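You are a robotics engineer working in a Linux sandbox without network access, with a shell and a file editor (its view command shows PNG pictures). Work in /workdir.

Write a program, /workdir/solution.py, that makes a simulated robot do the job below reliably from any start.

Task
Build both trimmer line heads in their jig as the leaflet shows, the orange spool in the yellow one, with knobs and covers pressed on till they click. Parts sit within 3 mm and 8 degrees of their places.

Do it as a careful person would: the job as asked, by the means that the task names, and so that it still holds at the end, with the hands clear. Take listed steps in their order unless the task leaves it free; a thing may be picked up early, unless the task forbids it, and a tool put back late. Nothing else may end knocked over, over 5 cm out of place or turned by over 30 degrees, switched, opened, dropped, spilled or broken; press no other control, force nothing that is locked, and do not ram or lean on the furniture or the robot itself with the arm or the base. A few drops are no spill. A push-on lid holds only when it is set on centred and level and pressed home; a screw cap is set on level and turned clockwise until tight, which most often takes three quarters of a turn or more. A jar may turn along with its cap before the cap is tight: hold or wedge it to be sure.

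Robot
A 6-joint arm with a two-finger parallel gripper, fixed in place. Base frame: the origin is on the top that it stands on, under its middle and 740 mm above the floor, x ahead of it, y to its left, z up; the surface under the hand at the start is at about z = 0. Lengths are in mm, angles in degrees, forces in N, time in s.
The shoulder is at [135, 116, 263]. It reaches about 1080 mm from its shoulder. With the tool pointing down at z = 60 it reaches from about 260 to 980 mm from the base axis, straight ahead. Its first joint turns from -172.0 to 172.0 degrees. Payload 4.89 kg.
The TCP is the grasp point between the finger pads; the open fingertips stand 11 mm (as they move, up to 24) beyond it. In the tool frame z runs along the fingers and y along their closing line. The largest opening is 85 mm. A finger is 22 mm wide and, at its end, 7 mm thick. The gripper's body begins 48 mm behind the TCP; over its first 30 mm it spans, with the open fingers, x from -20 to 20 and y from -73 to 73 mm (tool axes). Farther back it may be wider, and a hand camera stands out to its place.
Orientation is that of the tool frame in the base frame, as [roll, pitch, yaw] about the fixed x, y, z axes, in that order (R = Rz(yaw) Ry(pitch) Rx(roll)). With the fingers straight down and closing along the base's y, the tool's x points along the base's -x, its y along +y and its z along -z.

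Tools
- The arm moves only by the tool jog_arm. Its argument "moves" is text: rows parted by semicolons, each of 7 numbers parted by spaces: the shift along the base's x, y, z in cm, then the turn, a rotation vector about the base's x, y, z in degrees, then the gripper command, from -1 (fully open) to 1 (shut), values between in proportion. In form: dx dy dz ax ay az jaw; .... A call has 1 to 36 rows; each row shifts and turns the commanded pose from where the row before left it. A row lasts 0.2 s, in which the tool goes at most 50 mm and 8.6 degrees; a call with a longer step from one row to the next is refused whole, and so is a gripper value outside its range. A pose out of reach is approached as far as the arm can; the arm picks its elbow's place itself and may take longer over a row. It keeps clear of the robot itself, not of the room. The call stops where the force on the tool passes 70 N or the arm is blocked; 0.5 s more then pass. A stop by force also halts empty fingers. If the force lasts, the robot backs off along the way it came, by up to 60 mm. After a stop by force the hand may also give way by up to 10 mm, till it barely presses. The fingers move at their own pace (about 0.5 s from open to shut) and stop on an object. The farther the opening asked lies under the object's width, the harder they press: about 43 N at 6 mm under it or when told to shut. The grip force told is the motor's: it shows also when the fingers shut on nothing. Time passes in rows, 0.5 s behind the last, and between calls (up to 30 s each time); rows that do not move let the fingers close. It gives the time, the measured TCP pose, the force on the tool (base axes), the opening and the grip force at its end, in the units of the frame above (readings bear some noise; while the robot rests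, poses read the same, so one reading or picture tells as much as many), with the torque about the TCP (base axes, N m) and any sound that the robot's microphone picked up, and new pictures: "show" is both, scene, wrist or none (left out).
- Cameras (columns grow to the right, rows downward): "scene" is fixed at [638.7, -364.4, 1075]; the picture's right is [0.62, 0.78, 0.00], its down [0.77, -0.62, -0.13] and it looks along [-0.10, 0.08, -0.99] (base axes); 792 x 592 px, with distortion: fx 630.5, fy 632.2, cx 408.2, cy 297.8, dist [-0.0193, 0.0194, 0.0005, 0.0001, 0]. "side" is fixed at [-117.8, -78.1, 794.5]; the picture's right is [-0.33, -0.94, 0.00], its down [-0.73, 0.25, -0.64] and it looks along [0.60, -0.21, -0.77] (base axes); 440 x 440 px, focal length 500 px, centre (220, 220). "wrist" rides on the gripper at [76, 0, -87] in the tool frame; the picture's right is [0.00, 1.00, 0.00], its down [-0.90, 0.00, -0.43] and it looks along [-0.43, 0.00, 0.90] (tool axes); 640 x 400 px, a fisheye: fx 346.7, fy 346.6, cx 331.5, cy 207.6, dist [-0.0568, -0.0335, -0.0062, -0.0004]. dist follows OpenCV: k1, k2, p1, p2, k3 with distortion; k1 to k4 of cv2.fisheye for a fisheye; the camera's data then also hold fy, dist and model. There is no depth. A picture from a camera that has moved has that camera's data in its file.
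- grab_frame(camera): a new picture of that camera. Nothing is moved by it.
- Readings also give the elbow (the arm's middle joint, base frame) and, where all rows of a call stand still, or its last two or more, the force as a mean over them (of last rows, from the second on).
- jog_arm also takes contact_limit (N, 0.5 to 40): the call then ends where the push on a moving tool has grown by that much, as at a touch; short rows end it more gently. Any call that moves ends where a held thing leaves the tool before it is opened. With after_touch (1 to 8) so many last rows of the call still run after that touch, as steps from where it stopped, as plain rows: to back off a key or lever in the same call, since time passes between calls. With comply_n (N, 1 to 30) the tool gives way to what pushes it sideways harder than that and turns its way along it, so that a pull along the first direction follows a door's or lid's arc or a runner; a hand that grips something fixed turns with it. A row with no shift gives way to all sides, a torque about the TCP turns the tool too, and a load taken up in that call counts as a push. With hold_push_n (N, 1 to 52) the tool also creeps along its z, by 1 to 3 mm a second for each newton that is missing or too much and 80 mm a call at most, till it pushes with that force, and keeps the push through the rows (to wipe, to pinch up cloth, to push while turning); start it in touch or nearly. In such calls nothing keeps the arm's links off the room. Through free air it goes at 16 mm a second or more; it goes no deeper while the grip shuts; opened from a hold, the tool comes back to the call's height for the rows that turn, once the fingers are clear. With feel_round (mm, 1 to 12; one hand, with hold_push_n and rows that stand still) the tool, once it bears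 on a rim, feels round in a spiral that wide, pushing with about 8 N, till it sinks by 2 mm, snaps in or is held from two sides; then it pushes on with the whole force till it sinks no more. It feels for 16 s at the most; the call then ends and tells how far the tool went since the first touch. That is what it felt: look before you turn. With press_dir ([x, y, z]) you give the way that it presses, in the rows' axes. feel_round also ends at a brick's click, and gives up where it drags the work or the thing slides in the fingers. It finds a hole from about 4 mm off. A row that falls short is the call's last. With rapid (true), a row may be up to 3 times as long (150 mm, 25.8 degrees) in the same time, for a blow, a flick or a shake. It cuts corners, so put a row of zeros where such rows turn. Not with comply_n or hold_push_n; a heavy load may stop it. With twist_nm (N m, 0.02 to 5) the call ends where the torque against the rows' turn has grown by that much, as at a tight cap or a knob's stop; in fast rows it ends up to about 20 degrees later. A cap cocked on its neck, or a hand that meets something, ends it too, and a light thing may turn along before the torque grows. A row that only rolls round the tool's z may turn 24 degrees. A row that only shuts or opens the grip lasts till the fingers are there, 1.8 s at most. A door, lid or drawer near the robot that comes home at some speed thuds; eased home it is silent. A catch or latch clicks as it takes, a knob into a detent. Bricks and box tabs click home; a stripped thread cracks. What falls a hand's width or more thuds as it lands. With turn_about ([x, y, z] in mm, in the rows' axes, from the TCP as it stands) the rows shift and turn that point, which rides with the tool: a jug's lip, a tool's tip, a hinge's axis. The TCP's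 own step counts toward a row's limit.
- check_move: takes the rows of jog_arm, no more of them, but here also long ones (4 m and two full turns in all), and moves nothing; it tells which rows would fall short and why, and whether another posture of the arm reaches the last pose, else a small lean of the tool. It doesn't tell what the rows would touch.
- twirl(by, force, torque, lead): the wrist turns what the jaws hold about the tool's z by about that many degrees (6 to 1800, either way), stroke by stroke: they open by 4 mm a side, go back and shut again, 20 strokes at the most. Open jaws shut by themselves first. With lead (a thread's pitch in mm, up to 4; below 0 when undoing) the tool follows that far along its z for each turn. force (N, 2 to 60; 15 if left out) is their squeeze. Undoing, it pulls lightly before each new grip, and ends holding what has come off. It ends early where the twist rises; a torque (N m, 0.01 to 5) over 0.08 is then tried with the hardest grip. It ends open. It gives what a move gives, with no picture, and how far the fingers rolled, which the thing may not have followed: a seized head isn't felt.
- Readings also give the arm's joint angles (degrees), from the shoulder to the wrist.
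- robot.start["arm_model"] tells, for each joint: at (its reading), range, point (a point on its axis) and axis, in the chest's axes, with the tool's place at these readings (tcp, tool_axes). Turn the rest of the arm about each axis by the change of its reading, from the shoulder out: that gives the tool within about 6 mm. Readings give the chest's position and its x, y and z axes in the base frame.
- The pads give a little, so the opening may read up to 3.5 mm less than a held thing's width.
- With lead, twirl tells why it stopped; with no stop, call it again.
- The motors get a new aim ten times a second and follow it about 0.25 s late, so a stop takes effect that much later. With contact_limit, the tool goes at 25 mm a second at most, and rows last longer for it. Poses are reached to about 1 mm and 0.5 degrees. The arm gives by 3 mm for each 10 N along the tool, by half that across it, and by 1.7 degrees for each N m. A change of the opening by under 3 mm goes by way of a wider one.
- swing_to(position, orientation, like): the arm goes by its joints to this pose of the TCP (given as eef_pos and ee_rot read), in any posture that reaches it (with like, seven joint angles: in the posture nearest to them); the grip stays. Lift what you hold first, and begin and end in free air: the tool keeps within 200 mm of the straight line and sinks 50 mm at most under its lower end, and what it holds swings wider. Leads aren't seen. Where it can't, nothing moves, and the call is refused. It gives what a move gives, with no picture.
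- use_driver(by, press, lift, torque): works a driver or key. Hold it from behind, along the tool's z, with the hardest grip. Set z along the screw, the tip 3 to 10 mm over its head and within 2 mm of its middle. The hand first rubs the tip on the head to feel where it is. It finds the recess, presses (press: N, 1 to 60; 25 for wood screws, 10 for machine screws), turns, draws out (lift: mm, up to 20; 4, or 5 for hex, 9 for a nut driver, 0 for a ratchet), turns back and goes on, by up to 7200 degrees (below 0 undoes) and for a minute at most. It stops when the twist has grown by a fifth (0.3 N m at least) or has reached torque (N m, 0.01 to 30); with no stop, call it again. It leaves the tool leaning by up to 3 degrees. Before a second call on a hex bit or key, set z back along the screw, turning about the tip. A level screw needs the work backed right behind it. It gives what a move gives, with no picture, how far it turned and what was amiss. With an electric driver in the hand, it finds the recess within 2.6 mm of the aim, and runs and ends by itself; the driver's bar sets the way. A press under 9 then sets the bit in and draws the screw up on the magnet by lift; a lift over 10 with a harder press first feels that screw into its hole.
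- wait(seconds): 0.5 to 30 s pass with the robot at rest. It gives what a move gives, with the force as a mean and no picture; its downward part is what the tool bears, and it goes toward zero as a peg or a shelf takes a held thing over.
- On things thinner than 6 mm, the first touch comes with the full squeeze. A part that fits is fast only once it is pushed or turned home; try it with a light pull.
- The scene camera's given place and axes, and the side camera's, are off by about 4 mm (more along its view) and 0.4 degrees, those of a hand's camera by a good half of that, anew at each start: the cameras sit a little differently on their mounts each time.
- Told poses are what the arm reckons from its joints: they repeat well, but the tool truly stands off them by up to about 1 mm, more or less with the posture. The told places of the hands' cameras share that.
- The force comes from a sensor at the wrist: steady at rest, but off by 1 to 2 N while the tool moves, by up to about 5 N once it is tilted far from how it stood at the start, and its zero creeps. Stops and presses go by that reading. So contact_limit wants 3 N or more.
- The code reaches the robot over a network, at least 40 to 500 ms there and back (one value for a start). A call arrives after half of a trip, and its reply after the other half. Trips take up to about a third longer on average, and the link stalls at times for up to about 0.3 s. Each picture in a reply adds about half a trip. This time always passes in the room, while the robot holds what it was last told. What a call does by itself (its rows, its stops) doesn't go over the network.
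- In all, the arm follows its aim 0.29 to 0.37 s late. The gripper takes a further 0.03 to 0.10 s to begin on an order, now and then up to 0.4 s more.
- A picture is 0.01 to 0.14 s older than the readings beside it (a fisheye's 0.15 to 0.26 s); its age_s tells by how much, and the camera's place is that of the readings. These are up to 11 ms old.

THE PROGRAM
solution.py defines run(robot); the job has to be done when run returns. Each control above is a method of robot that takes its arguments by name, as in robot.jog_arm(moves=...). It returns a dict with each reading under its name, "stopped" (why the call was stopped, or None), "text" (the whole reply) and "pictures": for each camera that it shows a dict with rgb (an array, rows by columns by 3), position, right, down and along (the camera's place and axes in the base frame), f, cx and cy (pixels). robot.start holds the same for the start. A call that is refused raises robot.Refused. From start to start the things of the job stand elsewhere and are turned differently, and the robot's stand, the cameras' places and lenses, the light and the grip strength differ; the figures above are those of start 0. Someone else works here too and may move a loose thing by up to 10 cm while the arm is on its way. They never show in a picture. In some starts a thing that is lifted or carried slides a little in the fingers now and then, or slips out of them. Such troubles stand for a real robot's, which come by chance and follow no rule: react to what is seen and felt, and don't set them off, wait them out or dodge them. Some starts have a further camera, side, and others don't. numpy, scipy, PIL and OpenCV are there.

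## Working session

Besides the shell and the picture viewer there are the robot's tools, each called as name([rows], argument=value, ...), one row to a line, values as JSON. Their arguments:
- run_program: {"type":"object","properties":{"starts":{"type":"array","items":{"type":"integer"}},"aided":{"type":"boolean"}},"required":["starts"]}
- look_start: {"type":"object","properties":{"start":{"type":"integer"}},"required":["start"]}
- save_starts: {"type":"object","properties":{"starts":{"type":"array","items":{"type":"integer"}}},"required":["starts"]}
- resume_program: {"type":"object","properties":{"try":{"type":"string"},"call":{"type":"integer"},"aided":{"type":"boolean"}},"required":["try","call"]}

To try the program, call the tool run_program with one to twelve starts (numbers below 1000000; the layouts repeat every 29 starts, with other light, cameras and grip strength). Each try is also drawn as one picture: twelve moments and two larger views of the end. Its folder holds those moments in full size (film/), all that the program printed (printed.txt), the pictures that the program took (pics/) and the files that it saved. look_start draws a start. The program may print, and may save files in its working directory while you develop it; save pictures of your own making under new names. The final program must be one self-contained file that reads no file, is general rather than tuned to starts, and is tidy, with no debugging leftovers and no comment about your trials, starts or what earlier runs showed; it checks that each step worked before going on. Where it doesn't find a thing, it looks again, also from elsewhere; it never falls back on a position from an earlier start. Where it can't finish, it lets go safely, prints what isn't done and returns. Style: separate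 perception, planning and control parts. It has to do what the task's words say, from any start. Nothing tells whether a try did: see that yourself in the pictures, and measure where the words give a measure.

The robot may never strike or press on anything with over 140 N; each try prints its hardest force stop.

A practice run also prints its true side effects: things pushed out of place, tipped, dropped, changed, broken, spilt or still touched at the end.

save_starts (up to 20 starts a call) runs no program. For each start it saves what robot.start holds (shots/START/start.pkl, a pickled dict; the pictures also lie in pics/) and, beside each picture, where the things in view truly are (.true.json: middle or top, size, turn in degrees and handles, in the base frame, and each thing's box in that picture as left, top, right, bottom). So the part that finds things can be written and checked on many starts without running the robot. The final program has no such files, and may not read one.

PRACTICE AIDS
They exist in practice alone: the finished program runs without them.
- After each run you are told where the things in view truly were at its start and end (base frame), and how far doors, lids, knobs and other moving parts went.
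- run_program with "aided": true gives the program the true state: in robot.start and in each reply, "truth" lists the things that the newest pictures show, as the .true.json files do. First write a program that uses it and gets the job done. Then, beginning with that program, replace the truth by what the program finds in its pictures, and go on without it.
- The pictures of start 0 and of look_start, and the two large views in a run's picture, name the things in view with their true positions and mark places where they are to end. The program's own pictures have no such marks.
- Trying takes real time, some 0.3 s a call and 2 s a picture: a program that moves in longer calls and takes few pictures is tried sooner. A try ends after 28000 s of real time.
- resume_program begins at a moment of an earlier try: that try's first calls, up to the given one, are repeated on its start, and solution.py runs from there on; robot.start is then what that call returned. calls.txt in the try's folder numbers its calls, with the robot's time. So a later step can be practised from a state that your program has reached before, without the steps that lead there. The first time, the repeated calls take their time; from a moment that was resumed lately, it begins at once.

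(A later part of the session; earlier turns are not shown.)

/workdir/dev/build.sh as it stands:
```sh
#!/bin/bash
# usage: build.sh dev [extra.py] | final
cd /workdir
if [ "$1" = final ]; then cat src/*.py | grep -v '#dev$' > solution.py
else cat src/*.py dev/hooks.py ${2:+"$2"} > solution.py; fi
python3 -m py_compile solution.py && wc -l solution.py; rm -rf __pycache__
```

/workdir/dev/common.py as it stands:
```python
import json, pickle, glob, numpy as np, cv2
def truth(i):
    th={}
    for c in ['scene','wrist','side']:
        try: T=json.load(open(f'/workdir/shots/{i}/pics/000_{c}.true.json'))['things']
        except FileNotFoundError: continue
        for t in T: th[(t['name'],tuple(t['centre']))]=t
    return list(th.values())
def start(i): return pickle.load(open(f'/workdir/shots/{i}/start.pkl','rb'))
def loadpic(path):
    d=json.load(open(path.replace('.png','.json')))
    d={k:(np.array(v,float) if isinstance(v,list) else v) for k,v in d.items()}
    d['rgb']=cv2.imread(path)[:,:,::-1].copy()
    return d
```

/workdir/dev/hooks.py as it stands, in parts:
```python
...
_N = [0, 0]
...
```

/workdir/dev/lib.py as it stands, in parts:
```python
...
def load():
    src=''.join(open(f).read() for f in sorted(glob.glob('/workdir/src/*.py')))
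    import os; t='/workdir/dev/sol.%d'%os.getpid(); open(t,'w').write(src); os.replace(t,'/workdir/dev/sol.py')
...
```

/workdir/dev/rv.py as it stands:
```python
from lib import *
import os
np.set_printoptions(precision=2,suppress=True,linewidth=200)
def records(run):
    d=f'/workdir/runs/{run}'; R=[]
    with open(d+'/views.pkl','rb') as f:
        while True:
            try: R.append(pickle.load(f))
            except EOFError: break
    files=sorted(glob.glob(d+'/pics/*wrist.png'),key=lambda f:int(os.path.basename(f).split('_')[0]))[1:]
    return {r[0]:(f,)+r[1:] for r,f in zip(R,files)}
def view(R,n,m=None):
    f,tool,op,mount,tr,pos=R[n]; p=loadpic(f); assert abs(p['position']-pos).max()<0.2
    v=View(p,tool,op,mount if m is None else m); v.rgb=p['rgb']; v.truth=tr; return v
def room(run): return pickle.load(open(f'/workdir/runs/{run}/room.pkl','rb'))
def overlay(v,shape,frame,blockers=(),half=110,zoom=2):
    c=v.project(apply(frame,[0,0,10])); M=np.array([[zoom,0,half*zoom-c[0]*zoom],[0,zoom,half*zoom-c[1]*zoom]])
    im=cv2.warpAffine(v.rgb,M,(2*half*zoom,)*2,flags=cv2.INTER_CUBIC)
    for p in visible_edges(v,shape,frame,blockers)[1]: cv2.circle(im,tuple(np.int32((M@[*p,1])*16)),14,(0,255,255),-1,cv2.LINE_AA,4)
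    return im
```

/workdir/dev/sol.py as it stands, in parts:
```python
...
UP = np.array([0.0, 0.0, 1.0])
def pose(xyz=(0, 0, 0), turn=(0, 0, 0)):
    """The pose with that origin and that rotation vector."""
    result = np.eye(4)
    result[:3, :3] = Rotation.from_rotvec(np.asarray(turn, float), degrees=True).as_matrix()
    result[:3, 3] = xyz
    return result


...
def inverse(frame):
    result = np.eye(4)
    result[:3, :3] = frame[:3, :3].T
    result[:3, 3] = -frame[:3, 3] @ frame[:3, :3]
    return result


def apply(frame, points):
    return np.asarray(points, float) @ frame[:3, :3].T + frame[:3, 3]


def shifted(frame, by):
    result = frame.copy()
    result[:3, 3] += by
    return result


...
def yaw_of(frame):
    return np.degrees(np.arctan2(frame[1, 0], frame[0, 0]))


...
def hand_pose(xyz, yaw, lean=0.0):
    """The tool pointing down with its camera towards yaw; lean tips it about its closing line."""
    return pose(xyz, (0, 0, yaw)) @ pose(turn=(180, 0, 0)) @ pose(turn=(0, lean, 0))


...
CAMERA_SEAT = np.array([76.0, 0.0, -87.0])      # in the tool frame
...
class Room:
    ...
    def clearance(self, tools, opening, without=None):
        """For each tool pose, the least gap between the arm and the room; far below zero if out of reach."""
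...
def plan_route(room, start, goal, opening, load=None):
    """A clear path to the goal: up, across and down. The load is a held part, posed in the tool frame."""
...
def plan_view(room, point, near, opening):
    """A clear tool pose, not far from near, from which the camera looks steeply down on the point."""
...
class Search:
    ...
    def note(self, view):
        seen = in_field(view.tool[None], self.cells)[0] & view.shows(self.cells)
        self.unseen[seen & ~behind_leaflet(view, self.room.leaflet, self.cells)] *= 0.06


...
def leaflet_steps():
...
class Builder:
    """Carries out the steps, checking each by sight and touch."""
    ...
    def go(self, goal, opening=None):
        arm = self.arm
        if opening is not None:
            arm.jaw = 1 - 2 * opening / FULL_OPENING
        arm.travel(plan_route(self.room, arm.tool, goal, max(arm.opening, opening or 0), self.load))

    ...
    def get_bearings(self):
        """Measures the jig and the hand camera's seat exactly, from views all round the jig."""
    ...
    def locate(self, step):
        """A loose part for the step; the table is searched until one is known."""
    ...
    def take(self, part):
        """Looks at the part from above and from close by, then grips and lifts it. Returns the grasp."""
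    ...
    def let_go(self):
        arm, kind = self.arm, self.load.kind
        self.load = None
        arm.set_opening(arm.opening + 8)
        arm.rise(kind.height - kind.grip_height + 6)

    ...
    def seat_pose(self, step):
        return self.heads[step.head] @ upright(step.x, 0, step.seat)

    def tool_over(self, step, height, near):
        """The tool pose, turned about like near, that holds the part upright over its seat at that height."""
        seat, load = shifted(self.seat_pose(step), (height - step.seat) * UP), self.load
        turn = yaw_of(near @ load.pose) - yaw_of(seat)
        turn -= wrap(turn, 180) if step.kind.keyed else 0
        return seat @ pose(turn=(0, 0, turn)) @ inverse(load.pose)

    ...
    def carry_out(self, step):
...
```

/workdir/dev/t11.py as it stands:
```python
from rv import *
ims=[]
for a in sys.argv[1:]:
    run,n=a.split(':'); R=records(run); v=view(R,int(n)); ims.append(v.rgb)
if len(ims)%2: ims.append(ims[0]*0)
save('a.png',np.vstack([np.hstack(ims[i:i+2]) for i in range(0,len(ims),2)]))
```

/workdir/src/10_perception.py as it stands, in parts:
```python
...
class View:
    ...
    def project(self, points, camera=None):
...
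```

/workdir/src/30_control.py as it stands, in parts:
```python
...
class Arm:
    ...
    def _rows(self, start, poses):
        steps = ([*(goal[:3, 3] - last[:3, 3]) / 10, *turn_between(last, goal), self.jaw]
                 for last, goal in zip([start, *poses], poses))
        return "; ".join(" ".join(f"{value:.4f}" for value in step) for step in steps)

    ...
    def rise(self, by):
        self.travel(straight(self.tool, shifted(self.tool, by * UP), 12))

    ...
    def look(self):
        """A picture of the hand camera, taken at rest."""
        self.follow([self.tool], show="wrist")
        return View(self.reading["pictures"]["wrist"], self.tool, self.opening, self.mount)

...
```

```bash
cd /workdir && grep -n "=====" runs/014_start13/log.txt | head -12; awk '/===== eyelet/{n++} n==2' runs/014_start13/log.txt | grep -v stock | cut -c1-250 | head -60
```

```text
34:===== yellow housing of the yellow head
77:===== red housing of the red head
129:===== eyelet of the yellow head
174:===== eyelet of the yellow head
231:===== eyelet of the yellow head
249:===== eyelet of the yellow head
290:===== eyelet of the red head
329:===== eyelet of the red head
===== eyelet of the yellow head
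grasp eyelet Grasp(yaw=270, lean=0, width=11.0, direct=True)
   > 139.30 [528.8, -206.9, 103.4] [180.0, -11.9, 82.2] F [0.6, -1.0, 0.4] o 24.50 0.00   
   > 140.20 [528.9, -206.7, 103.4] [-179.9, -11.9, 82.2] F [0.45, -0.38, 0.71] o 24.50 0.10   {'pic': 27}
above eyelet (array([ 538.24, -134.06,    0.  ]), np.float64(173.71745774160007), 0.8241877671200946) [('line eyelet', [538.0, -134.0, 8.0], -7.0, 0, [0.0, 17.0])]
grasp eyelet Grasp(yaw=270, lean=0, width=11.0, direct=True)
   > 142.40 [537.7, -134.2, 50.0] [179.9, -0.1, 83.7] F [0.0, -0.9, 0.8] o 24.50 0.10   
   > 143.30 [537.7, -134.4, 50.2] [179.9, -0.1, 83.7] F [-0.12, -0.56, 0.64] o 24.50 0.20   {'pic': 28}
near [ 538.24 -134.06    0.  ] 0.66 [('line eyelet', [538.0, -134.0, 8.0], -7.0, 0, [0.0, 17.0])]
two [ 538.24 -134.05    0.14] 173.13
settle 0 [-0.54 -0.35  0.16] [-0.09  0.11 -0.57]
   > 144.70 [538.7, -133.4, 50.2] [179.9, -0.1, 83.2] F [0.1, -0.1, 0.4] o 24.50 0.10   
settle 1 [0.46 0.65 0.16] [-0.09  0.11 -0.07]
   > 145.90 [538.1, -134.9, 49.8] [-179.7, 0.1, 83.2] F [0.0, -0.3, 0.7] o 24.50 0.00   
settle 2 [-0.14 -0.85 -0.24] [ 0.06 -0.31 -0.07]
   > 147.20 [538.2, -133.4, 49.6] [179.8, -0.1, 83.2] F [0.1, -0.7, 0.5] o 24.50 0.00   
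settle 3 [-0.04  0.65 -0.44] [-0.08  0.21 -0.07]
   > 149.50 [538.3, -133.6, 29.2] [179.8, -0.1, 83.2] F [0.1, -0.7, 0.7] o 24.50 0.00 {'contact_limit': 5}  
   > 150.60 [538.3, -133.6, 29.3] [179.8, -0.1, 83.2] F [-0.04, -0.55, 1.17] o 11.50 22.80   
   > 151.50 [538.3, -133.6, 29.3] [179.8, -0.1, 83.2] F [-0.05, -0.65, 1.19] o 11.50 23.20   {'pic': 29}
held [-0.5   0.   29.16] -> [-0.3  -0.11 29.16] -89.93
load eyelet -90.00 expected at [ 538.36 -133.96    8.39] [('line eyelet', [538.0, -134.0, 8.0], -7.0, 0, [0.0, 17.0])]
   > 152.40 [538.0, -133.8, 40.7] [179.8, -0.1, 83.2] F [-0.6, 0.1, -0.5] o 11.50 22.80   
   > 154.50 [578.6, -300.2, 83.5] [-180.0, 0.1, 89.6] F [-0.4, -0.1, -0.3] o 11.50 22.60   
   > 155.40 [579.1, -299.9, 84.4] [-180.0, 0.2, 89.6] F [-0.23, 0.14, -0.01] o 11.50 23.20   {'pic': 30}
load eyelet -90.00 expected at [ 579.13 -300.36   63.49] [('line eyelet', [579.0, -300.0, 63.0], -1.0, 0, [55.0, 72.0])]
flat [-0.06  0.07  0.  ] 0.07 0.48
target [-0.07 -0.18 -0.  ] -0.02 0.59
settle 0 [-0.09 -0.23  7.94] [ 0.3  -0.2   0.41]
   > 156.80 [579.1, -299.6, 76.5] [179.6, -0.4, 90.2] F [-0.2, -0.2, 0.6] o 11.50 22.60   
settle 1 [0.12 0.37 0.04] [-0.3   0.2  -0.19]
   > 158.10 [579.1, -299.7, 76.2] [179.9, 0.1, 90.2] F [0.3, -0.2, 0.5] o 11.50 22.90   
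settle 2 [-0.03  0.02 -0.26] [ 0.2  -0.1  -0.19]
   > 160.10 [579.2, -300.0, 63.6] [179.9, 0.1, 90.2] F [-0.9, -0.4, 3.4] o 4.30 21.00 {'contact_limit': 7} stopped in row 7: the force on the tool changed by as much as was asked; the commanded pose now lies on the ro 
INSERT eyelet of the yellow head short 11.34 off [ 0.07 -0.28] [] [('line eyelet', [579.0, -300.0, 31.0], 0.0, 0, [23.0, 40.0])]
   > 163.40 [579.6, -300.3, 63.6] [180.0, 0.2, 90.1] F [-0.8, -1.8, 5.5] o 4.30 20.90 {'hold_push_n': 7}  
INSERT eyelet of the yellow head short 11.34 off [ 0.41 -0.63] [] [('line eyelet', [579.0, -300.0, 31.0], 0.0, 0, [23.0, 40.0])]
   > 164.30 [579.6, -300.2, 63.6] [180.0, 0.2, 90.1] F [-0.75, -1.52, 5.46] o 4.30 20.30   {'pic': 31}
   seen 11.15
   > 167.60 [579.6, -300.1, 63.6] [179.9, 0.2, 90.2] F [-1.1, -1.7, 7.9] o 4.30 19.80 {'hold_push_n': 7}  
INSERT eyelet of the yellow head short 11.34 off [ 0.47 -0.43] [] [('line eyelet', [580.0, -300.0, 31.0], 1.0, 0, [23.0, 39.0])]
   > 168.50 [579.6, -300.1, 63.6] [179.9, 0.2, 90.2] F [-1.01, -1.62, 7.84] o 4.30 20.00   {'pic': 32}
   seen 11.91
   > 171.90 [579.5, -300.2, 63.6] [179.8, 0.1, 90.2] F [-0.9, -1.9, 5.7] o 4.30 20.20 {'hold_push_n': 7}  
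INSERT eyelet of the yellow head short 11.34 off [ 0.42 -0.48] [] [('line eyelet', [580.0, -300.0, 31.0], 1.0, 0, [23.0, 40.0])]
   > 172.80 [579.6, -300.1, 63.6] [179.9, 0.1, 90.1] F [-0.95, -1.84, 5.44] o 4.30 20.40   {'pic': 33}
   seen 10.65
   > 174.10 [579.1, -299.1, 78.7] [179.9, 0.1, 90.2] F [-0.2, -0.3, -1.1] o 4.30 20.10   
   > 175.00 [578.2, -300.6, 81.5] [179.6, -0.5, 89.7] F [-0.2, 0.3, -0.6] o 4.30 20.30   
   > 175.90 [578.4, -300.4, 81.7] [179.6, -0.5, 89.7] F [0.07, 0.33, -0.63] o 4.30 20.60   {'pic': 34}
load eyelet -90.00 expected at [ 578.57 -300.61   60.79] [('line eyelet', [578.0, -300.0, 49.0], 0.0, 1, [41.0, 58.0])]
flat [-3.1   0.71 -0.02] 0.07 0.00
TROUBLE the eyelet does not sit in the fingers as it did
   > 176.80 [578.3, -300.4, 81.7] [179.6, -0.5, 89.7] F [0.18, 0.45, -0.59] o 4.30 20.40   
   > 177.70 [578.3, -300.4, 81.7] [179.6, -0.5, 89.7] F [0.16, 0.28, -0.77] o 4.30 20.60   {'pic': 35}
TRUTH [('line eyelet', [658.0, -300.0, 50.0], 0.0, 1, [41.0, 58.0]), ('line eyelet', [578.0, -300.0, 49.0], 0.0, 1, [41.0, 58.0])]
```

```bash
cd /workdir/dev && cat lib.py && python3 - <<'E'
from rv import *
R=records('014_start19')
for n in range(69,76):
    v=view(R,n); 
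    for t in v.truth:
        if t['tilt']>5 and t['tilt']<170: print(n,t, v.project(np.array(t['centre'])))
R=records('014_start10')
for n in range(17,22):
    v=view(R,n); 
    for t in v.truth:
        if t['tilt']>5 and t['tilt']<170: print(n,t['name'],t['centre'], v.project(np.array(t['centre'])))
E
python3 t11.py 014_start19:71 014_start19:72 014_start10:18 014_start10:19
```

```text
import glob,sys,types
def load():
    src=''.join(open(f).read() for f in sorted(glob.glob('/workdir/src/*.py')))
    import os; t='/workdir/dev/sol.%d'%os.getpid(); open(t,'w').write(src); os.replace(t,'/workdir/dev/sol.py')
load()
from sol import *
from common import truth,start,loadpic,json,pickle,glob
def tool_of(r):
    T=pose(r['eef_pos']); T[:3,:3]=Rotation.from_euler('xyz',r['ee_rot'],degrees=True).as_matrix(); return T
def start_views(S): return [View(p,tool_of(S),S['opening']) if n=='wrist' else View(p) for n,p in S['pictures'].items()]
def save(name,im): cv2.imwrite('/workdir/v/'+name,np.uint8(np.clip(im,0,255))[:,:,::-1])
70 {'name': 'coil spring', 'centre': [281.0, -295.0, 9.0], 'size': [19.0, 18.0, 16.0], 'yaw': -81.0, 'tilt': 90, 'foot_top_z': [-3.0, 21.0]} [387.69 -80.23]
71 {'name': 'coil spring', 'centre': [281.0, -295.0, 9.0], 'size': [19.0, 18.0, 16.0], 'yaw': -81.0, 'tilt': 90, 'foot_top_z': [-3.0, 21.0]} [306.8  87. ]
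72 {'name': 'coil spring', 'centre': [281.0, -295.0, 9.0], 'size': [19.0, 18.0, 16.0], 'yaw': -81.0, 'tilt': 90, 'foot_top_z': [-3.0, 21.0]} [459.79 -42.14]
73 {'name': 'coil spring', 'centre': [281.0, -295.0, 9.0], 'size': [19.0, 18.0, 16.0], 'yaw': -81.0, 'tilt': 90, 'foot_top_z': [-3.0, 21.0]} [418.2  337.24]
74 {'name': 'coil spring', 'centre': [281.0, -295.0, 9.0], 'size': [19.0, 18.0, 16.0], 'yaw': -81.0, 'tilt': 90, 'foot_top_z': [-3.0, 21.0]} [ 431.15 -127.15]
75 {'name': 'coil spring', 'centre': [281.0, -295.0, 9.0], 'size': [19.0, 18.0, 16.0], 'yaw': -81.0, 'tilt': 90, 'foot_top_z': [-3.0, 21.0]} [ 11.78 289.68]
17 yellow housing [458.0, -227.0, 25.0] [404.29 336.45]
18 yellow housing [458.0, -227.0, 25.0] [534.62  86.83]
19 yellow housing [458.0, -227.0, 25.0] [ 225.61 -124.  ]
20 yellow housing [458.0, -227.0, 25.0] [122.42 -15.61]
21 yellow housing [458.0, -227.0, 25.0] [173.19 354.43]
```

View /workdir/v/a.png

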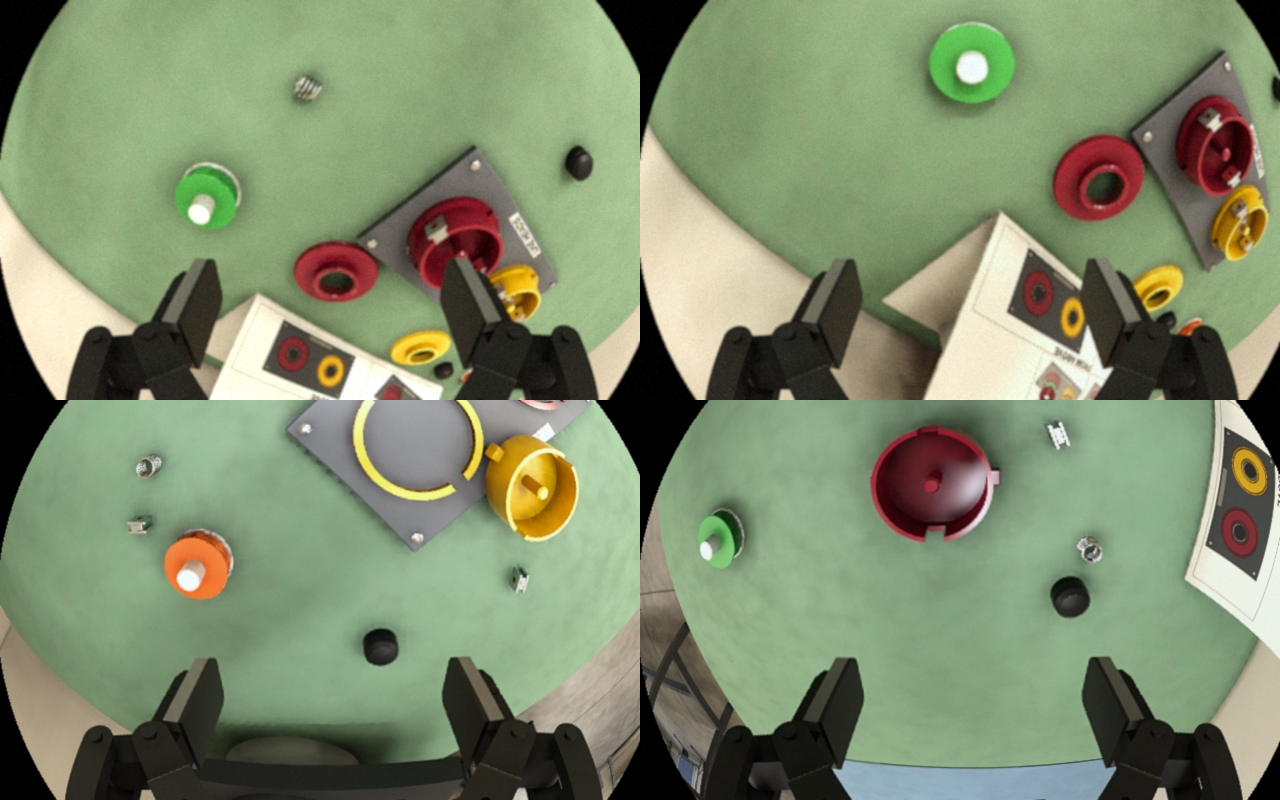

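```bash
cd /workdir && for r in 014_start10 014_start17 014_start19 011_start1{4,5,6,9} 012_start{0,1,2,4,5,6,7,8}; do grep -B4 "held thing left the tool; the comm" runs/$r/log.txt | grep -E "^load|   >" | cut -c1-150 | sed "s/^/$r /"; done | head -60
```

```text
014_start10    > 59.30 [457.3, -365.9, 36.9] [179.8, 0.0, 130.0] F [0.16, 0.34, -0.44] o 11.90 20.80   {'pic': 11}
014_start10 load yellow housing 90.48 expected at [ 457.37 -365.86   17.01] [('yellow housing', [458.0, -366.0, 17.0], -140.0, 0, [0.0, 34.0])]
014_start10    > 60.40 [457.4, -365.6, 48.7] [179.9, 0.0, 130.0] F [-0.4, 0.2, -1.9] o 11.90 21.30   
014_start10    > 63.10 [472.1, -222.4, 85.7] [180.0, 0.5, 78.6] F [-0.2, 0.6, -0.3] o 0.00 16.70  stopped in row 11: the held thing left the tool; the commanded p
014_start10    > 81.00 [463.0, -308.1, 35.1] [-180.0, 0.0, 108.4] F [-0.53, -0.11, 0.34] o 11.90 21.50   {'pic': 16}
014_start10 load yellow housing 90.30 expected at [ 463.01 -308.07   16.69] [('yellow housing', [463.0, -308.0, 17.0], -162.0, 0, [0.0, 34.0])]
014_start10    > 82.00 [463.3, -308.0, 46.8] [179.9, -0.1, 108.4] F [-0.5, 0.0, -1.4] o 11.90 20.80   
014_start10    > 85.10 [481.8, -134.4, 83.8] [-179.8, 0.2, 47.4] F [0.0, 0.3, -1.0] o 0.00 16.90  stopped in row 12: the held thing left the tool; the commanded p
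014_start17    > 403.90 [811.8, -280.6, 48.1] [-180.0, 0.1, -149.9] F [-0.72, 0.2, 0.54] o 19.90 24.80   {'pic': 60}
014_start17 load orange spool -152.70 expected at [ 812.02 -280.5    20.44] [('orange line spool', [812.0, -280.0, 20.0], -35.0, 0, [0.0, 40.0])]
014_start17    > 405.40 [811.7, -280.4, 59.8] [179.9, 0.1, -149.9] F [-0.6, 0.2, -0.6] o 19.90 24.80   
014_start17    > 408.10 [657.0, -296.7, 101.0] [-179.9, 0.4, -174.3] F [-0.1, -0.2, 0.4] o 0.00 20.40  stopped in row 9: the held thing left the tool; the command
014_start19    > 71.20 [808.1, -306.8, 36.7] [180.0, 0.3, 79.0] F [0.41, 0.19, 0.99] o 12.00 44.60   {'pic': 12}
014_start19 load yellow housing -90.06 expected at [ 808.26 -306.44   16.89] [('yellow housing', [808.0, -306.0, 17.0], -11.0, 0, [0.0, 34.0])]
014_start19    > 72.80 [807.6, -306.6, 48.4] [-179.9, 0.3, 79.0] F [0.3, 0.6, -1.3] o 12.00 45.20   
014_start19    > 75.20 [672.8, -302.2, 86.6] [179.6, 0.2, 87.1] F [-0.2, 0.7, 0.4] o 0.00 36.20  stopped in row 8: the held thing left the tool; the commanded pos
014_start19    > 438.10 [280.3, -284.2, 27.9] [-179.9, 0.1, -135.1] F [0.69, 0.46, 0.27] o 18.90 44.20   {'pic': 69}
014_start19 load spring -135.11 expected at [ 280.21 -284.36    8.77] [('coil spring', [280.0, -284.0, 8.0], -124.0, 1, [0.0, 16.0])]
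014_start19    > 439.50 [280.3, -284.1, 40.6] [-179.9, 0.1, -135.1] F [-0.2, 1.0, -0.3] o 18.90 44.70   
014_start19    > 442.10 [441.3, -296.6, 80.7] [179.9, -0.1, -170.4] F [0.5, 0.2, -0.6] o 0.00 36.20  stopped in row 9: the held thing left the tool; the commanded
012_start8 load eyelet free [ 2.24  0.1  -2.77] [-0.41  0.81  0.38] 0.66 expected at [ 476.76 -129.7     8.38] [('line eyelet', [477.0, -130.0, 8.0], -180.0, 0, 
012_start8    > 804.60 [476.9, -130.1, 40.6] [179.8, -0.3, 90.0] F [0.1, 0.4, 0.4] o 11.20 34.90   
012_start8    > 806.60 [471.2, -250.7, 84.9] [179.7, -0.3, 90.6] F [-0.1, -0.5, 0.1] o 0.00 25.70   
012_start8    > 807.40 [471.3, -250.4, 84.9] [179.7, -0.1, 90.6] F [0.14, -0.35, 0.02] o 0.00 25.90  stopped in row 1: the held thing left the tool; the commande
```

```bash
cd /workdir && awk '/===== green spool/{n++} n>=1&&n<=2' runs/014_start11/log.txt | cut -c1-220 | head -30; cd dev; python3 t11.py 014_start11:64 014_start11:66
```

```text
===== green spool of the red head
grasp green spool Grasp(yaw=0, lean=12, width=20.0, direct=False)
   > 368.20 [329.1, -861.6, 102.8] [-179.8, -12.0, -0.1] F [-0.3, 0.8, -0.2] o 32.90 0.00   
   > 369.30 [329.1, -861.7, 103.1] [180.0, -12.1, -0.1] F [-0.02, 0.61, -0.3] o 32.90 0.00   {'pic': 64}
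above None None [('green line spool', [403.0, -861.0, 20.0], -30.0, 0, [0.0, 40.0])]
TROUBLE the green spool is not where it was seen
===== green spool of the red head
   > 371.80 [460.6, -770.5, 185.2] [179.9, -14.9, -0.1] F [-0.1, 0.8, -0.7] o 84.90 0.00   
   > 372.90 [460.3, -770.5, 185.0] [179.9, -15.0, -0.1] F [-0.03, 0.4, -0.49] o 84.90 0.00   {'pic': 65}
  stock green spool [ 403.08 -860.76] 0.73 0.90 [('green line spool', [403.0, -861.0, 20.0], -30.0, 0, [0.0, 40.0])]
grasp green spool Grasp(yaw=330, lean=12, width=20.0, direct=False)
   > 375.80 [338.8, -823.8, 103.5] [-179.9, -11.8, -30.0] F [0.1, 0.1, -0.4] o 33.20 0.10   
   > 376.90 [338.4, -823.6, 103.2] [179.9, -11.8, -30.0] F [0.28, 0.17, -0.15] o 33.20 0.10   {'pic': 66}
above None None [('green line spool', [403.0, -861.0, 20.0], -30.0, 0, [0.0, 40.0])]
TROUBLE the green spool is not where it was seen
```

View /workdir/v/a.png

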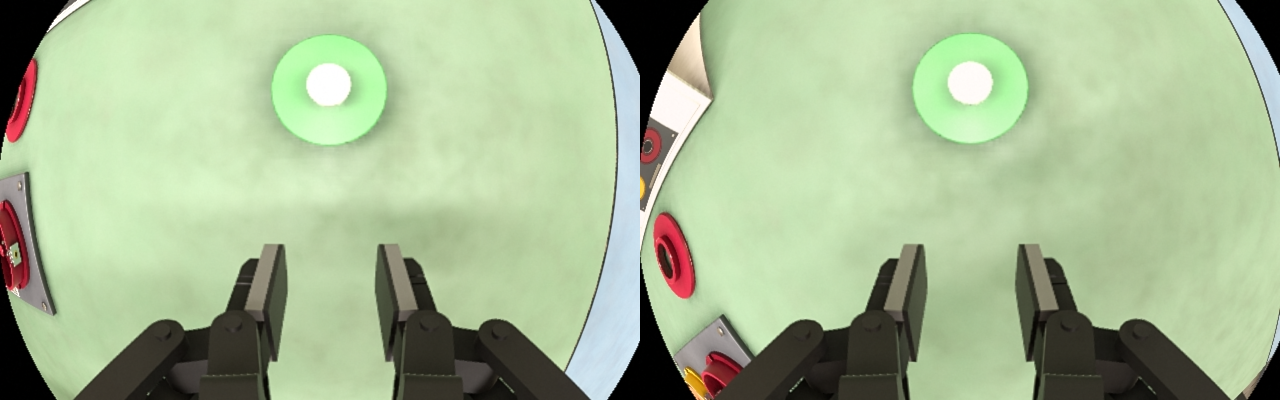

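```bash
cd /workdir && cp -r src src_014 && cat > dev/exp5.py <<'E'

def run(robot):
    b = Builder(robot); arm = b.arm
    b.get_bearings()
    steps = leaflet_steps()
    rng = np.random.default_rng(int(abs(robot.start['eef_pos'][0]) * 10))
    for s in steps[:2]: b.carry_out(s)
    for step in [steps[i] for i in (2, 4, 6, 3, 7, 5, 10, 11, 8, 9, 12, 13)]:
        try:
            note('=====', step)
            b.take(b.locate(step))
            seat = b.seat_pose(step)
            route = plan_route(b.room, arm.tool, b.tool_over(step, step.mouth + 10, arm.tool), arm.opening, b.load)
            if len(route) > 34: route = route[:34]
            k = int(rng.integers(1, len(route) + 1))
            route = route + [route[-1]] * 2
            rows = arm._rows(arm.tool, route).split('; ')
            jaw = 1 - 2 * (arm.opening + 7) / 85
            rows = [r if i < k - 1 else ' '.join(r.split()[:6] + ['%.3f' % jaw]) for i, r in enumerate(rows)]
            arm.reading = robot.jog_arm(moves='; '.join(rows)); arm.jaw = jaw
            kind = b.load.kind; b.load = None
            arm.rise(25)
            at = route[k - 1][:3, 3] * [1, 1, 0]
            b.go(plan_view(b.room, at, arm.tool, 60), 60)
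            v = arm.look()
            ts = [t for t in arm.reading['truth'] if kind.name in t['name'] and step.colour in t['name']]
            if not ts: note('DROP', step, 'unseen', at); continue
            t = min(ts, key=lambda t: np.hypot(*(np.array(t['centre'][:2]) - at[:2])))
            c = np.array(t['centre'], float)
            note('DROP', step, 'row', k, 'of', len(route) - 2, 'at', at[:2], 'pic', _N[1], t, 'jig', apply(inverse(b.room.jig), c))
            y0 = yaw_of(arm.tool)
            for dy, lean, dist in ((0, 12, 175), (70, 0, 185), (-70, 0, 185)):
                tool = hand_pose((0, 0, 0), y0 + dy, lean)
                ray = apply(tool @ pose(turn=(0, -18, 0)), dist * UP)
                tool = shifted(tool, c - ray - apply(tool, CAMERA_SEAT))
                tool = shifted(tool, max(0, 95 - tool[2, 3]) * UP)
                if b.room.clearance([tool], 60)[0] > 7:
                    b.go(tool, 60); arm.look()
        except (Trouble, Impasse) as e:
            note('TROUBLE', e)
            if b.load: b.let_go()
E
dev/build.sh dev dev/exp5.py
```

```text
1511 solution.py
```

run_program(starts=[0,1,2,4,6,7], aided=true)

```text
start 0: the program ran to its end; ended at 580 s after 321 calls; force stops 0; side effects: none; picture: runs/015_start0/film.png
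truly, at the start (base frame, mm): line eyelet middle [576.0, -120.0, 8.0], turned 86.0 degrees; line eyelet middle [725.0, -218.0, 8.0], turned -117.0 degrees; yellow housing middle [875.0, -312.0, 17.0], turned -168.0 degrees; coil spring middle [699.0, -268.0, 8.0], turned 117.0 degrees; orange line spool middle [474.0, -86.0, 20.0], turned -105.0 degrees; line eyelet middle [383.0, -90.0, 8.0], turned 94.0 degrees; line eyelet middle [291.0, -318.0, 8.0], turned 54.0 degrees; red housing middle [351.0, -4.0, 17.0], turned -67.0 degrees; coil spring middle [203.0, -310.0, 8.0], turned -123.0 degrees; green line spool middle [289.0, -228.0, 20.0], turned 178.0 degrees; bump knob middle [650.0, -61.0, 12.0], turned -64.0 degrees; yellow cover middle [675.0, -398.0, 10.0], turned -80.0 degrees; bump knob middle [252.0, -363.0, 12.0], turned -90.0 degrees; red cover middle [532.0, -375.0, 10.0], turned -50.0 degrees
truly, at the end (base frame, mm): line eyelet middle [582.0, -149.0, 8.0], turned 59.0 degrees; line eyelet middle [661.0, -227.0, 8.0], turned -140.0 degrees; yellow housing middle [568.0, -250.0, 27.0], turned 180.0 degrees; coil spring middle [782.0, -295.0, 9.0], turned -19.0 degrees; orange line spool middle [522.0, -91.0, 20.0], turned 102.0 degrees; line eyelet middle [384.0, -100.0, 8.0], turned 97.0 degrees; line eyelet middle [352.0, -294.0, 8.0], turned 160.0 degrees; red housing middle [433.0, -250.0, 27.0], turned 0.0 degrees; coil spring middle [325.0, -283.0, 8.0], turned -113.0 degrees; green line spool middle [321.0, -251.0, 29.0], turned 173.0 degrees; bump knob middle [634.0, -108.0, 12.0], turned -52.0 degrees; yellow cover middle [598.0, -284.0, 45.0], turned -87.0 degrees; bump knob middle [429.0, -344.0, 18.0], turned -81.0 degrees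; red cover middle [532.0, -375.0, 10.0], turned -49.0 degrees; line head leaflet middle [383.0, -565.0, 133.0], turned -177.0 degrees

start 1: the program ran to its end; ended at 466 s after 271 calls; force stops 0; side effects: none; picture: runs/015_start1/film.png
truly, at the start (base frame, mm): line eyelet middle [851.0, -398.0, 8.0], turned 63.0 degrees; line eyelet middle [605.0, -443.0, 8.0], turned 179.0 degrees; yellow housing middle [681.0, -136.0, 17.0], turned -15.0 degrees; coil spring middle [722.0, -403.0, 8.0], turned 22.0 degrees; orange line spool middle [774.0, -282.0, 20.0], turned -83.0 degrees; line eyelet middle [162.0, -350.0, 8.0], turned -65.0 degrees; line eyelet middle [346.0, -352.0, 8.0], turned 152.0 degrees; red housing middle [373.0, -151.0, 17.0], turned -154.0 degrees; coil spring middle [369.0, -258.0, 8.0], turned -71.0 degrees; green line spool middle [272.0, -370.0, 20.0], turned 108.0 degrees; bump knob middle [861.0, -501.0, 12.0], turned 47.0 degrees; yellow cover middle [516.0, -120.0, 10.0], turned -128.0 degrees; bump knob middle [255.0, -540.0, 12.0], turned 172.0 degrees; red cover middle [464.0, -429.0, 10.0], turned 116.0 degrees
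truly, at the end (base frame, mm): line eyelet middle [851.0, -398.0, 8.0], turned 63.0 degrees; line eyelet middle [613.0, -448.0, 8.0], turned 156.0 degrees; yellow housing middle [618.0, -300.0, 27.0], turned 0.0 degrees; coil spring middle [701.0, -454.0, 9.0], turned -116.0 degrees; orange line spool middle [808.0, -287.0, 21.0], turned -95.0 degrees; line eyelet middle [161.0, -347.0, 8.0], turned -62.0 degrees; line eyelet middle [361.0, -351.0, 8.0], turned 154.0 degrees; red housing middle [482.0, -299.0, 27.0], turned 180.0 degrees; coil spring middle [369.0, -258.0, 8.0], turned -61.0 degrees; green line spool middle [272.0, -370.0, 20.0], turned 108.0 degrees; bump knob middle [583.0, -439.0, 12.0], turned 94.0 degrees; yellow cover middle [516.0, -120.0, 10.0], turned -128.0 degrees; bump knob middle [553.0, -292.0, 27.0], turned -135.0 degrees; red cover middle [472.0, -369.0, 32.0], turned 124.0 degrees; line head leaflet middle [537.0, -604.0, 133.0], turned -180.0 degrees

start 2: the program ran to its end; ended at 506 s after 315 calls; force stops 0; side effects: none; picture: runs/015_start2/film.png
truly, at the start (base frame, mm): line eyelet middle [869.0, -376.0, 8.0], turned 93.0 degrees; line eyelet middle [772.0, -319.0, 8.0], turned 115.0 degrees; yellow housing middle [484.0, -176.0, 17.0], turned 84.0 degrees; coil spring middle [877.0, -205.0, 8.0], turned 9.0 degrees; orange line spool middle [766.0, -413.0, 20.0], turned 12.0 degrees; line eyelet middle [321.0, -228.0, 8.0], turned -56.0 degrees; line eyelet middle [366.0, -213.0, 8.0], turned 16.0 degrees; red housing middle [219.0, -145.0, 17.0], turned -87.0 degrees; coil spring middle [320.0, -269.0, 8.0], turned 115.0 degrees; green line spool middle [352.0, -357.0, 20.0],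 turned -152.0 degrees; bump knob middle [516.0, -423.0, 12.0], turned 114.0 degrees; yellow cover middle [620.0, -443.0, 10.0], turned -174.0 degrees; bump knob middle [367.0, -472.0, 12.0], turned 161.0 degrees; red cover middle [220.0, -457.0, 10.0], turned 170.0 degrees
truly, at the end (base frame, mm): line eyelet middle [869.0, -376.0, 8.0], turned 93.0 degrees; line eyelet middle [708.0, -304.0, 8.0], turned 151.0 degrees; yellow housing middle [618.0, -299.0, 27.0], turned -180.0 degrees; coil spring middle [877.0, -205.0, 8.0], turned 9.0 degrees; orange line spool middle [743.0, -388.0, 21.0], turned 101.0 degrees; line eyelet middle [321.0, -228.0, 8.0], turned -56.0 degrees; line eyelet middle [369.0, -216.0, 8.0], turned 13.0 degrees; red housing middle [482.0, -300.0, 27.0], turned 1.0 degrees; coil spring middle [295.0, -285.0, 8.0], turned 136.0 degrees; green line spool middle [343.0, -291.0, 20.0], turned -31.0 degrees; bump knob middle [514.0, -423.0, 12.0], turned 113.0 degrees; yellow cover middle [620.0, -443.0, 10.0], turned -172.0 degrees; bump knob middle [463.0, -382.0, 18.0], turned -164.0 degrees; red cover middle [220.0, -457.0, 10.0], turned 168.0 degrees; line head leaflet middle [562.0, -617.0, 133.0], turned -180.0 degrees

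start 4: the program ran to its end; ended at 456 s after 285 calls; force stops 0; side effects: none; picture: runs/015_start4/film.png
truly, at the start (base frame, mm): line eyelet middle [125.0, -586.0, 8.0], turned 167.0 degrees; line eyelet middle [31.0, -475.0, 8.0], turned 172.0 degrees; yellow housing middle [324.0, -181.0, 17.0], turned -81.0 degrees; coil spring middle [356.0, -487.0, 8.0], turned 91.0 degrees; orange line spool middle [127.0, -240.0, 20.0], turned 17.0 degrees; line eyelet middle [233.0, -683.0, 8.0], turned -9.0 degrees; line eyelet middle [255.0, -736.0, 8.0], turned -10.0 degrees; red housing middle [427.0, -832.0, 17.0], turned 67.0 degrees; coil spring middle [172.0, -685.0, 8.0], turned -107.0 degrees; green line spool middle [136.0, -791.0, 20.0], turned 135.0 degrees; bump knob middle [455.0, -217.0, 12.0], turned 144.0 degrees; yellow cover middle [352.0, -319.0, 10.0], turned 60.0 degrees; bump knob middle [388.0, -710.0, 12.0], turned -64.0 degrees; red cover middle [391.0, -585.0, 10.0], turned -81.0 degrees; line head leaflet middle [566.0, -513.0, 133.0], turned -88.0 degrees
truly, at the end (base frame, mm): line eyelet middle [165.0, -483.0, 8.0], turned 136.0 degrees; line eyelet middle [134.0, -558.0, 8.0], turned 78.0 degrees; yellow housing middle [250.0, -432.0, 27.0], turned -90.0 degrees; coil spring middle [256.0, -455.0, 23.0], turned -105.0 degrees; orange line spool middle [168.0, -232.0, 20.0], turned -32.0 degrees; line eyelet middle [239.0, -628.0, 18.0], turned -38.0 degrees; line eyelet middle [264.0, -488.0, 16.0], turned -143.0 degrees; red housing middle [250.0, -569.0, 27.0], turned 90.0 degrees; coil spring middle [238.0, -588.0, 22.0], turned -105.0 degrees; green line spool middle [136.0, -791.0, 20.0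], turned 135.0 degrees; bump knob middle [467.0, -184.0, 12.0], turned 166.0 degrees; yellow cover middle [300.0, -375.0, 31.0], turned 62.0 degrees; bump knob middle [334.0, -697.0, 12.0], turned -109.0 degrees; red cover middle [390.0, -584.0, 10.0], turned -78.0 degrees; line head leaflet middle [566.0, -513.0, 133.0], turned -88.0 degrees

start 6: the program ran to its end; ended at 521 s after 307 calls; force stops 0; side effects: none; picture: runs/015_start6/film.png
truly, at the start (base frame, mm): line eyelet middle [802.0, -472.0, 8.0], turned -143.0 degrees; line eyelet middle [655.0, -285.0, 8.0], turned -87.0 degrees; yellow housing middle [540.0, -144.0, 17.0], turned -106.0 degrees; coil spring middle [656.0, -391.0, 8.0], turned -24.0 degrees; orange line spool middle [726.0, -342.0, 20.0], turned -34.0 degrees; line eyelet middle [181.0, -518.0, 8.0], turned 30.0 degrees; line eyelet middle [166.0, -428.0, 8.0], turned -114.0 degrees; red housing middle [126.0, -300.0, 17.0], turned 19.0 degrees; coil spring middle [274.0, -306.0, 8.0], turned -140.0 degrees; green line spool middle [368.0, -79.0, 20.0], turned 21.0 degrees; bump knob middle [707.0, -485.0, 12.0], turned 81.0 degrees; yellow cover middle [486.0, -423.0, 10.0], turned 26.0 degrees; bump knob middle [252.0, -426.0, 12.0], turned 96.0 degrees; red cover middle [347.0, -449.0, 10.0], turned -179.0 degrees; line head leaflet middle [450.0, -604.0, 133.0], turned -180.0 degrees
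truly, at the end (base frame, mm): line eyelet middle [481.0, -349.0, 16.0], turned 87.0 degrees; line eyelet middle [578.0, -296.0, 18.0], turned 3.0 degrees; yellow housing middle [518.0, -300.0, 27.0], turned 0.0 degrees; coil spring middle [656.0, -391.0, 8.0], turned -28.0 degrees; orange line spool middle [517.0, -300.0, 38.0], turned -36.0 degrees; line eyelet middle [447.0, -328.0, 18.0], turned 2.0 degrees; line eyelet middle [339.0, -342.0, 18.0], turned 86.0 degrees; red housing middle [382.0, -300.0, 27.0], turned 180.0 degrees; coil spring middle [274.0, -305.0, 8.0], turned -147.0 degrees; green line spool middle [367.0, -79.0, 20.0], turned 23.0 degrees; bump knob middle [670.0, -441.0, 12.0], turned 81.0 degrees; yellow cover middle [485.0, -423.0, 10.0], turned 24.0 degrees; bump knob middle [286.0, -462.0, 12.0], turned -47.0 degrees; red cover middle [348.0, -449.0, 10.0], turned -180.0 degrees; line head leaflet middle [442.0, -609.0, 133.0], turned -178.0 degrees

start 7: the program ran to its end; ended at 578 s after 318 calls; force stops 0; side effects: none; picture: runs/015_start7/film.png
truly, at the start (base frame, mm): line eyelet middle [346.0, -288.0, 8.0], turned 80.0 degrees; line eyelet middle [260.0, -331.0, 8.0], turned 121.0 degrees; yellow housing middle [56.0, -470.0, 17.0], turned 63.0 degrees; coil spring middle [316.0, -347.0, 8.0], turned -1.0 degrees; orange line spool middle [23.0, -327.0, 20.0], turned 37.0 degrees; line eyelet middle [55.0, -595.0, 8.0], turned 76.0 degrees; line eyelet middle [286.0, -809.0, 8.0], turned 178.0 degrees; red housing middle [165.0, -914.0, 17.0], turned -103.0 degrees; coil spring middle [414.0, -740.0, 8.0], turned -125.0 degrees; green line spool middle [287.0, -748.0, 20.0], turned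 180.0 degrees; bump knob middle [194.0, -298.0, 12.0], turned 111.0 degrees; yellow cover middle [368.0, -435.0, 10.0], turned -10.0 degrees; bump knob middle [179.0, -764.0, 12.0], turned -62.0 degrees; red cover middle [378.0, -631.0, 10.0], turned 70.0 degrees
truly, at the end (base frame, mm): line eyelet middle [346.0, -288.0, 8.0], turned 80.0 degrees; line eyelet middle [268.0, -411.0, 20.0], turned -89.0 degrees; yellow housing middle [250.0, -433.0, 27.0], turned 90.0 degrees; coil spring middle [243.0, -409.0, 23.0], turned -65.0 degrees; orange line spool middle [123.0, -367.0, 21.0], turned 108.0 degrees; line eyelet middle [150.0, -563.0, 8.0], turned 83.0 degrees; line eyelet middle [286.0, -809.0, 8.0], turned 178.0 degrees; red housing middle [250.0, -568.0, 27.0], turned -90.0 degrees; coil spring middle [414.0, -740.0, 8.0], turned -129.0 degrees; green line spool middle [287.0, -748.0, 20.0], turned 180.0 degrees; bump knob middle [203.0, -287.0, 12.0], turned 100.0 degrees; yellow cover middle [320.0, -433.0, 32.0], turned -12.0 degrees; bump knob middle [222.0, -749.0, 12.0], turned -63.0 degrees; red cover middle [323.0, -591.0, 31.0], turned 73.0 degrees; line head leaflet middle [568.0, -496.0, 133.0], turned -92.0 degrees
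```

```bash
cd /workdir && grep -hE "^DROP|^TROUBLE" runs/015_*/log.txt -H | sed -E "s/runs\/015_//; s/\/log.txt//; s/ of the .* head//; s/'name.*'centre'//; s/'size': \[[^]]*\], //" | cut -c1-170 | grep -vE "'tilt': 0, 'foot_top_z': \[0.0" 
```

```text
start0:DROP spring row 6 of 7 at [ 568.13 -249.7 ] pic 45 {: [782.0, -295.0, 9.0], 'yaw': -19.0, 'tilt': 90, 'foot_top_z': [-4.0, 22.0]} jig [282.1  -45.05   9.  ]
start0:DROP spring row 8 of 10 at [ 399.77 -258.94] pic 59 {: [320.0, -257.0, 8.0], 'yaw': -109.0, 'tilt': 180, 'foot_top_z': [0.0, 16.0]} jig [-179.94   -7.56    8.  ]
start0:DROP knob row 6 of 8 at [ 372.53 -287.42] pic 80 {: [429.0, -344.0, 18.0], 'yaw': -81.0, 'tilt': 103, 'foot_top_z': [-8.0, 43.0]} jig [-70.85 -94.44  18.  ]
start0:DROP orange spool row 6 of 9 at [ 536.75 -195.01] pic 86 {: [522.0, -91.0, 20.0], 'yaw': 102.0, 'tilt': 180, 'foot_top_z': [0.0, 40.0]} jig [ 21.88 158.66  20.  ]
start0:DROP green spool row 4 of 8 at [ 346.6  -236.13] pic 93 {: [321.0, -251.0, 29.0], 'yaw': 173.0, 'tilt': 21, 'foot_top_z': [-3.0, 60.0]} jig [-178.95   -1.56   29. 
start0:DROP yellow cover row 8 of 8 at [ 568.01 -249.7 ] pic 99 {: [598.0, -284.0, 45.0], 'yaw': -87.0, 'tilt': 37, 'foot_top_z': [0.0, 90.0]} jig [ 98.09 -34.25  45.  ]
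start1:DROP spring row 7 of 8 at [ 617.67 -299.53] pic 39 {: [701.0, -454.0, 9.0], 'yaw': -116.0, 'tilt': 90, 'foot_top_z': [-3.0, 21.0]} jig [ 151.17 -154.39    9.  ]
start1:DROP knob row 14 of 15 at [ 589.61 -318.12] pic 67 {: [553.0, -292.0, 27.0], 'yaw': -135.0, 'tilt': 104, 'foot_top_z': [1.0, 54.0]} jig [ 3.06  7.5  27.  ]
start1:DROP knob row 12 of 14 at [ 543.88 -329.46] pic 74 {: [553.0, -292.0, 27.0], 'yaw': -135.0, 'tilt': 104, 'foot_top_z': [1.0, 54.0]} jig [ 3.06  7.5  27.  ]
start1:DROP orange spool row 6 of 8 at [ 649.37 -295.95] pic 81 {: [808.0, -287.0, 21.0], 'yaw': -95.0, 'tilt': 139, 'foot_top_z': [-17.0, 58.0]} jig [258.05  12.68  21. 
start1:TROUBLE the green spool is not where it was seen
start1:TROUBLE the yellow cover is not where it was seen
start1:DROP red cover row 5 of 6 at [ 477.56 -331.04] pic 90 {: [472.0, -369.0, 32.0], 'yaw': 124.0, 'tilt': 33, 'foot_top_z': [-10.0, 75.0]} jig [-77.89 -69.55  32.  ]
start2:TROUBLE the spring has moved
start2:DROP knob row 7 of 8 at [ 462.4  -329.07] pic 73 {: [463.0, -382.0, 18.0], 'yaw': -164.0, 'tilt': 29, 'foot_top_z': [-3.0, 40.0]} jig [-86.96 -81.94  18.  ]
start2:DROP orange spool row 8 of 9 at [ 617.78 -299.68] pic 80 {: [743.0, -388.0, 21.0], 'yaw': 101.0, 'tilt': 139, 'foot_top_z': [-19.0, 60.0]} jig [193.04 -88.03  21. 
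start4:DROP eyelet row 7 of 13 at [ 240.17 -613.54] pic 34 {: [239.0, -628.0, 18.0], 'yaw': -38.0, 'tilt': 0, 'foot_top_z': [10.0, 27.0]} jig [-128.14   11.05   18.  ]
start4:DROP spring row 7 of 7 at [ 250.59 -432.08] pic 41 {: [256.0, -455.0, 23.0], 'yaw': -105.0, 'tilt': 90, 'foot_top_z': [11.0, 35.0]} jig [44.85 -6.03 23.  ]
start4:DROP eyelet row 12 of 13 at [ 251.36 -495.3 ] pic 48 {: [264.0, -488.0, 16.0], 'yaw': -143.0, 'tilt': 90, 'foot_top_z': [10.0, 21.0]} jig [ 11.85 -14.01  16.  ]
start4:DROP spring row 7 of 7 at [ 250.22 -568.37] pic 55 {: [238.0, -588.0, 22.0], 'yaw': -105.0, 'tilt': 0, 'foot_top_z': [14.0, 30.0]} jig [-88.14  12.03  22.  ]
start4:DROP eyelet row 10 of 13 at [ 182.  -574.2] pic 62 {: [134.0, -558.0, 8.0], 'yaw': 78.0, 'tilt': 180, 'foot_top_z': [0.0, 17.0]} jig [-58.1  116.02   8.  ]
start4:DROP knob row 4 of 11 at [ 409.01 -264.28] pic 69 {: [467.0, -184.0, 12.0], 'yaw': 166.0, 'tilt': 180, 'foot_top_z': [0.0, 24.0]} jig [ 315.76 -217.14   12.  ]
start4:TROUBLE the green spool is not where it was seen
start4:DROP yellow cover row 6 of 7 at [ 270.63 -409.61] pic 87 {: [300.0, -375.0, 31.0], 'yaw': 62.0, 'tilt': 32, 'foot_top_z': [-5.0, 67.0]} jig [124.83 -50.06  31.  ]
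start6:DROP eyelet row 13 of 14 at [ 566.06 -298.42] pic 27 {: [578.0, -296.0, 18.0], 'yaw': 3.0, 'tilt': 0, 'foot_top_z': [10.0, 27.0]} jig [127.24   4.04  18.  ]
start6:DROP eyelet row 30 of 34 at [ 345.5  -338.93] pic 34 {: [339.0, -342.0, 18.0], 'yaw': 86.0, 'tilt': 0, 'foot_top_z': [10.0, 27.0]} jig [-111.85  -41.47   18.  ]
start6:DROP eyelet row 13 of 13 at [ 479.62 -297.33] pic 47 {: [447.0, -328.0, 18.0], 'yaw': 2.0, 'tilt': 0, 'foot_top_z': [10.0, 27.0]} jig [ -3.83 -27.69  18.  ]
start6:DROP eyelet row 12 of 16 at [ 474.85 -349.13] pic 62 {: [481.0, -349.0, 16.0], 'yaw': 87.0, 'tilt': 90, 'foot_top_z': [10.0, 21.0]} jig [ 30.13 -48.76  16.  ]
start6:DROP knob row 4 of 8 at [ 296.01 -384.29] pic 75 {: [288.0, -462.0, 12.0], 'yaw': -48.0, 'tilt': 180, 'foot_top_z': [0.0, 24.0]} jig [-163.1  -161.37   12.  ]
start6:DROP orange spool row 9 of 9 at [ 518.98 -300.06] pic 82 {: [517.0, -300.0, 38.0], 'yaw': -36.0, 'tilt': 0, 'foot_top_z': [18.0, 58.0]} jig [66.23  0.17 38.  ]
start7:TROUBLE the yellow housing is not where it was seen
start7:DROP spring row 7 of 7 at [ 249.46 -432.97] pic 47 {: [244.0, -409.0, 23.0], 'yaw': -64.0, 'tilt': 90, 'foot_top_z': [10.0, 36.0]} jig [91.02  5.76 23.  ]
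start7:DROP eyelet row 25 of 34 at [ 254.34 -407.95] pic 54 {: [268.0, -411.0, 20.0], 'yaw': 104.0, 'tilt': 90, 'foot_top_z': [14.0, 25.0]} jig [ 89.04 -18.24  20.  ]
start7:DROP orange spool row 9 of 10 at [ 254.84 -434.13] pic 89 {: [123.0, -367.0, 21.0], 'yaw': 108.0, 'tilt': 139, 'foot_top_z': [-21.0, 62.0]} jig [132.92 126.8   21.
start7:TROUBLE the green spool is not where it was seen
start7:DROP yellow cover row 5 of 6 at [ 279.21 -433.33] pic 97 {: [320.0, -433.0, 32.0], 'yaw': -12.0, 'tilt': 33, 'foot_top_z': [-4.0, 69.0]} jig [ 67.08 -70.26  32.  ]
start7:DROP red cover row 6 of 7 at [ 275.16 -580.41] pic 103 {: [323.0, -591.0, 31.0], 'yaw': 73.0, 'tilt': 32, 'foot_top_z': [-1.0, 64.0]} jig [-90.91 -73.39  31.  ]
```

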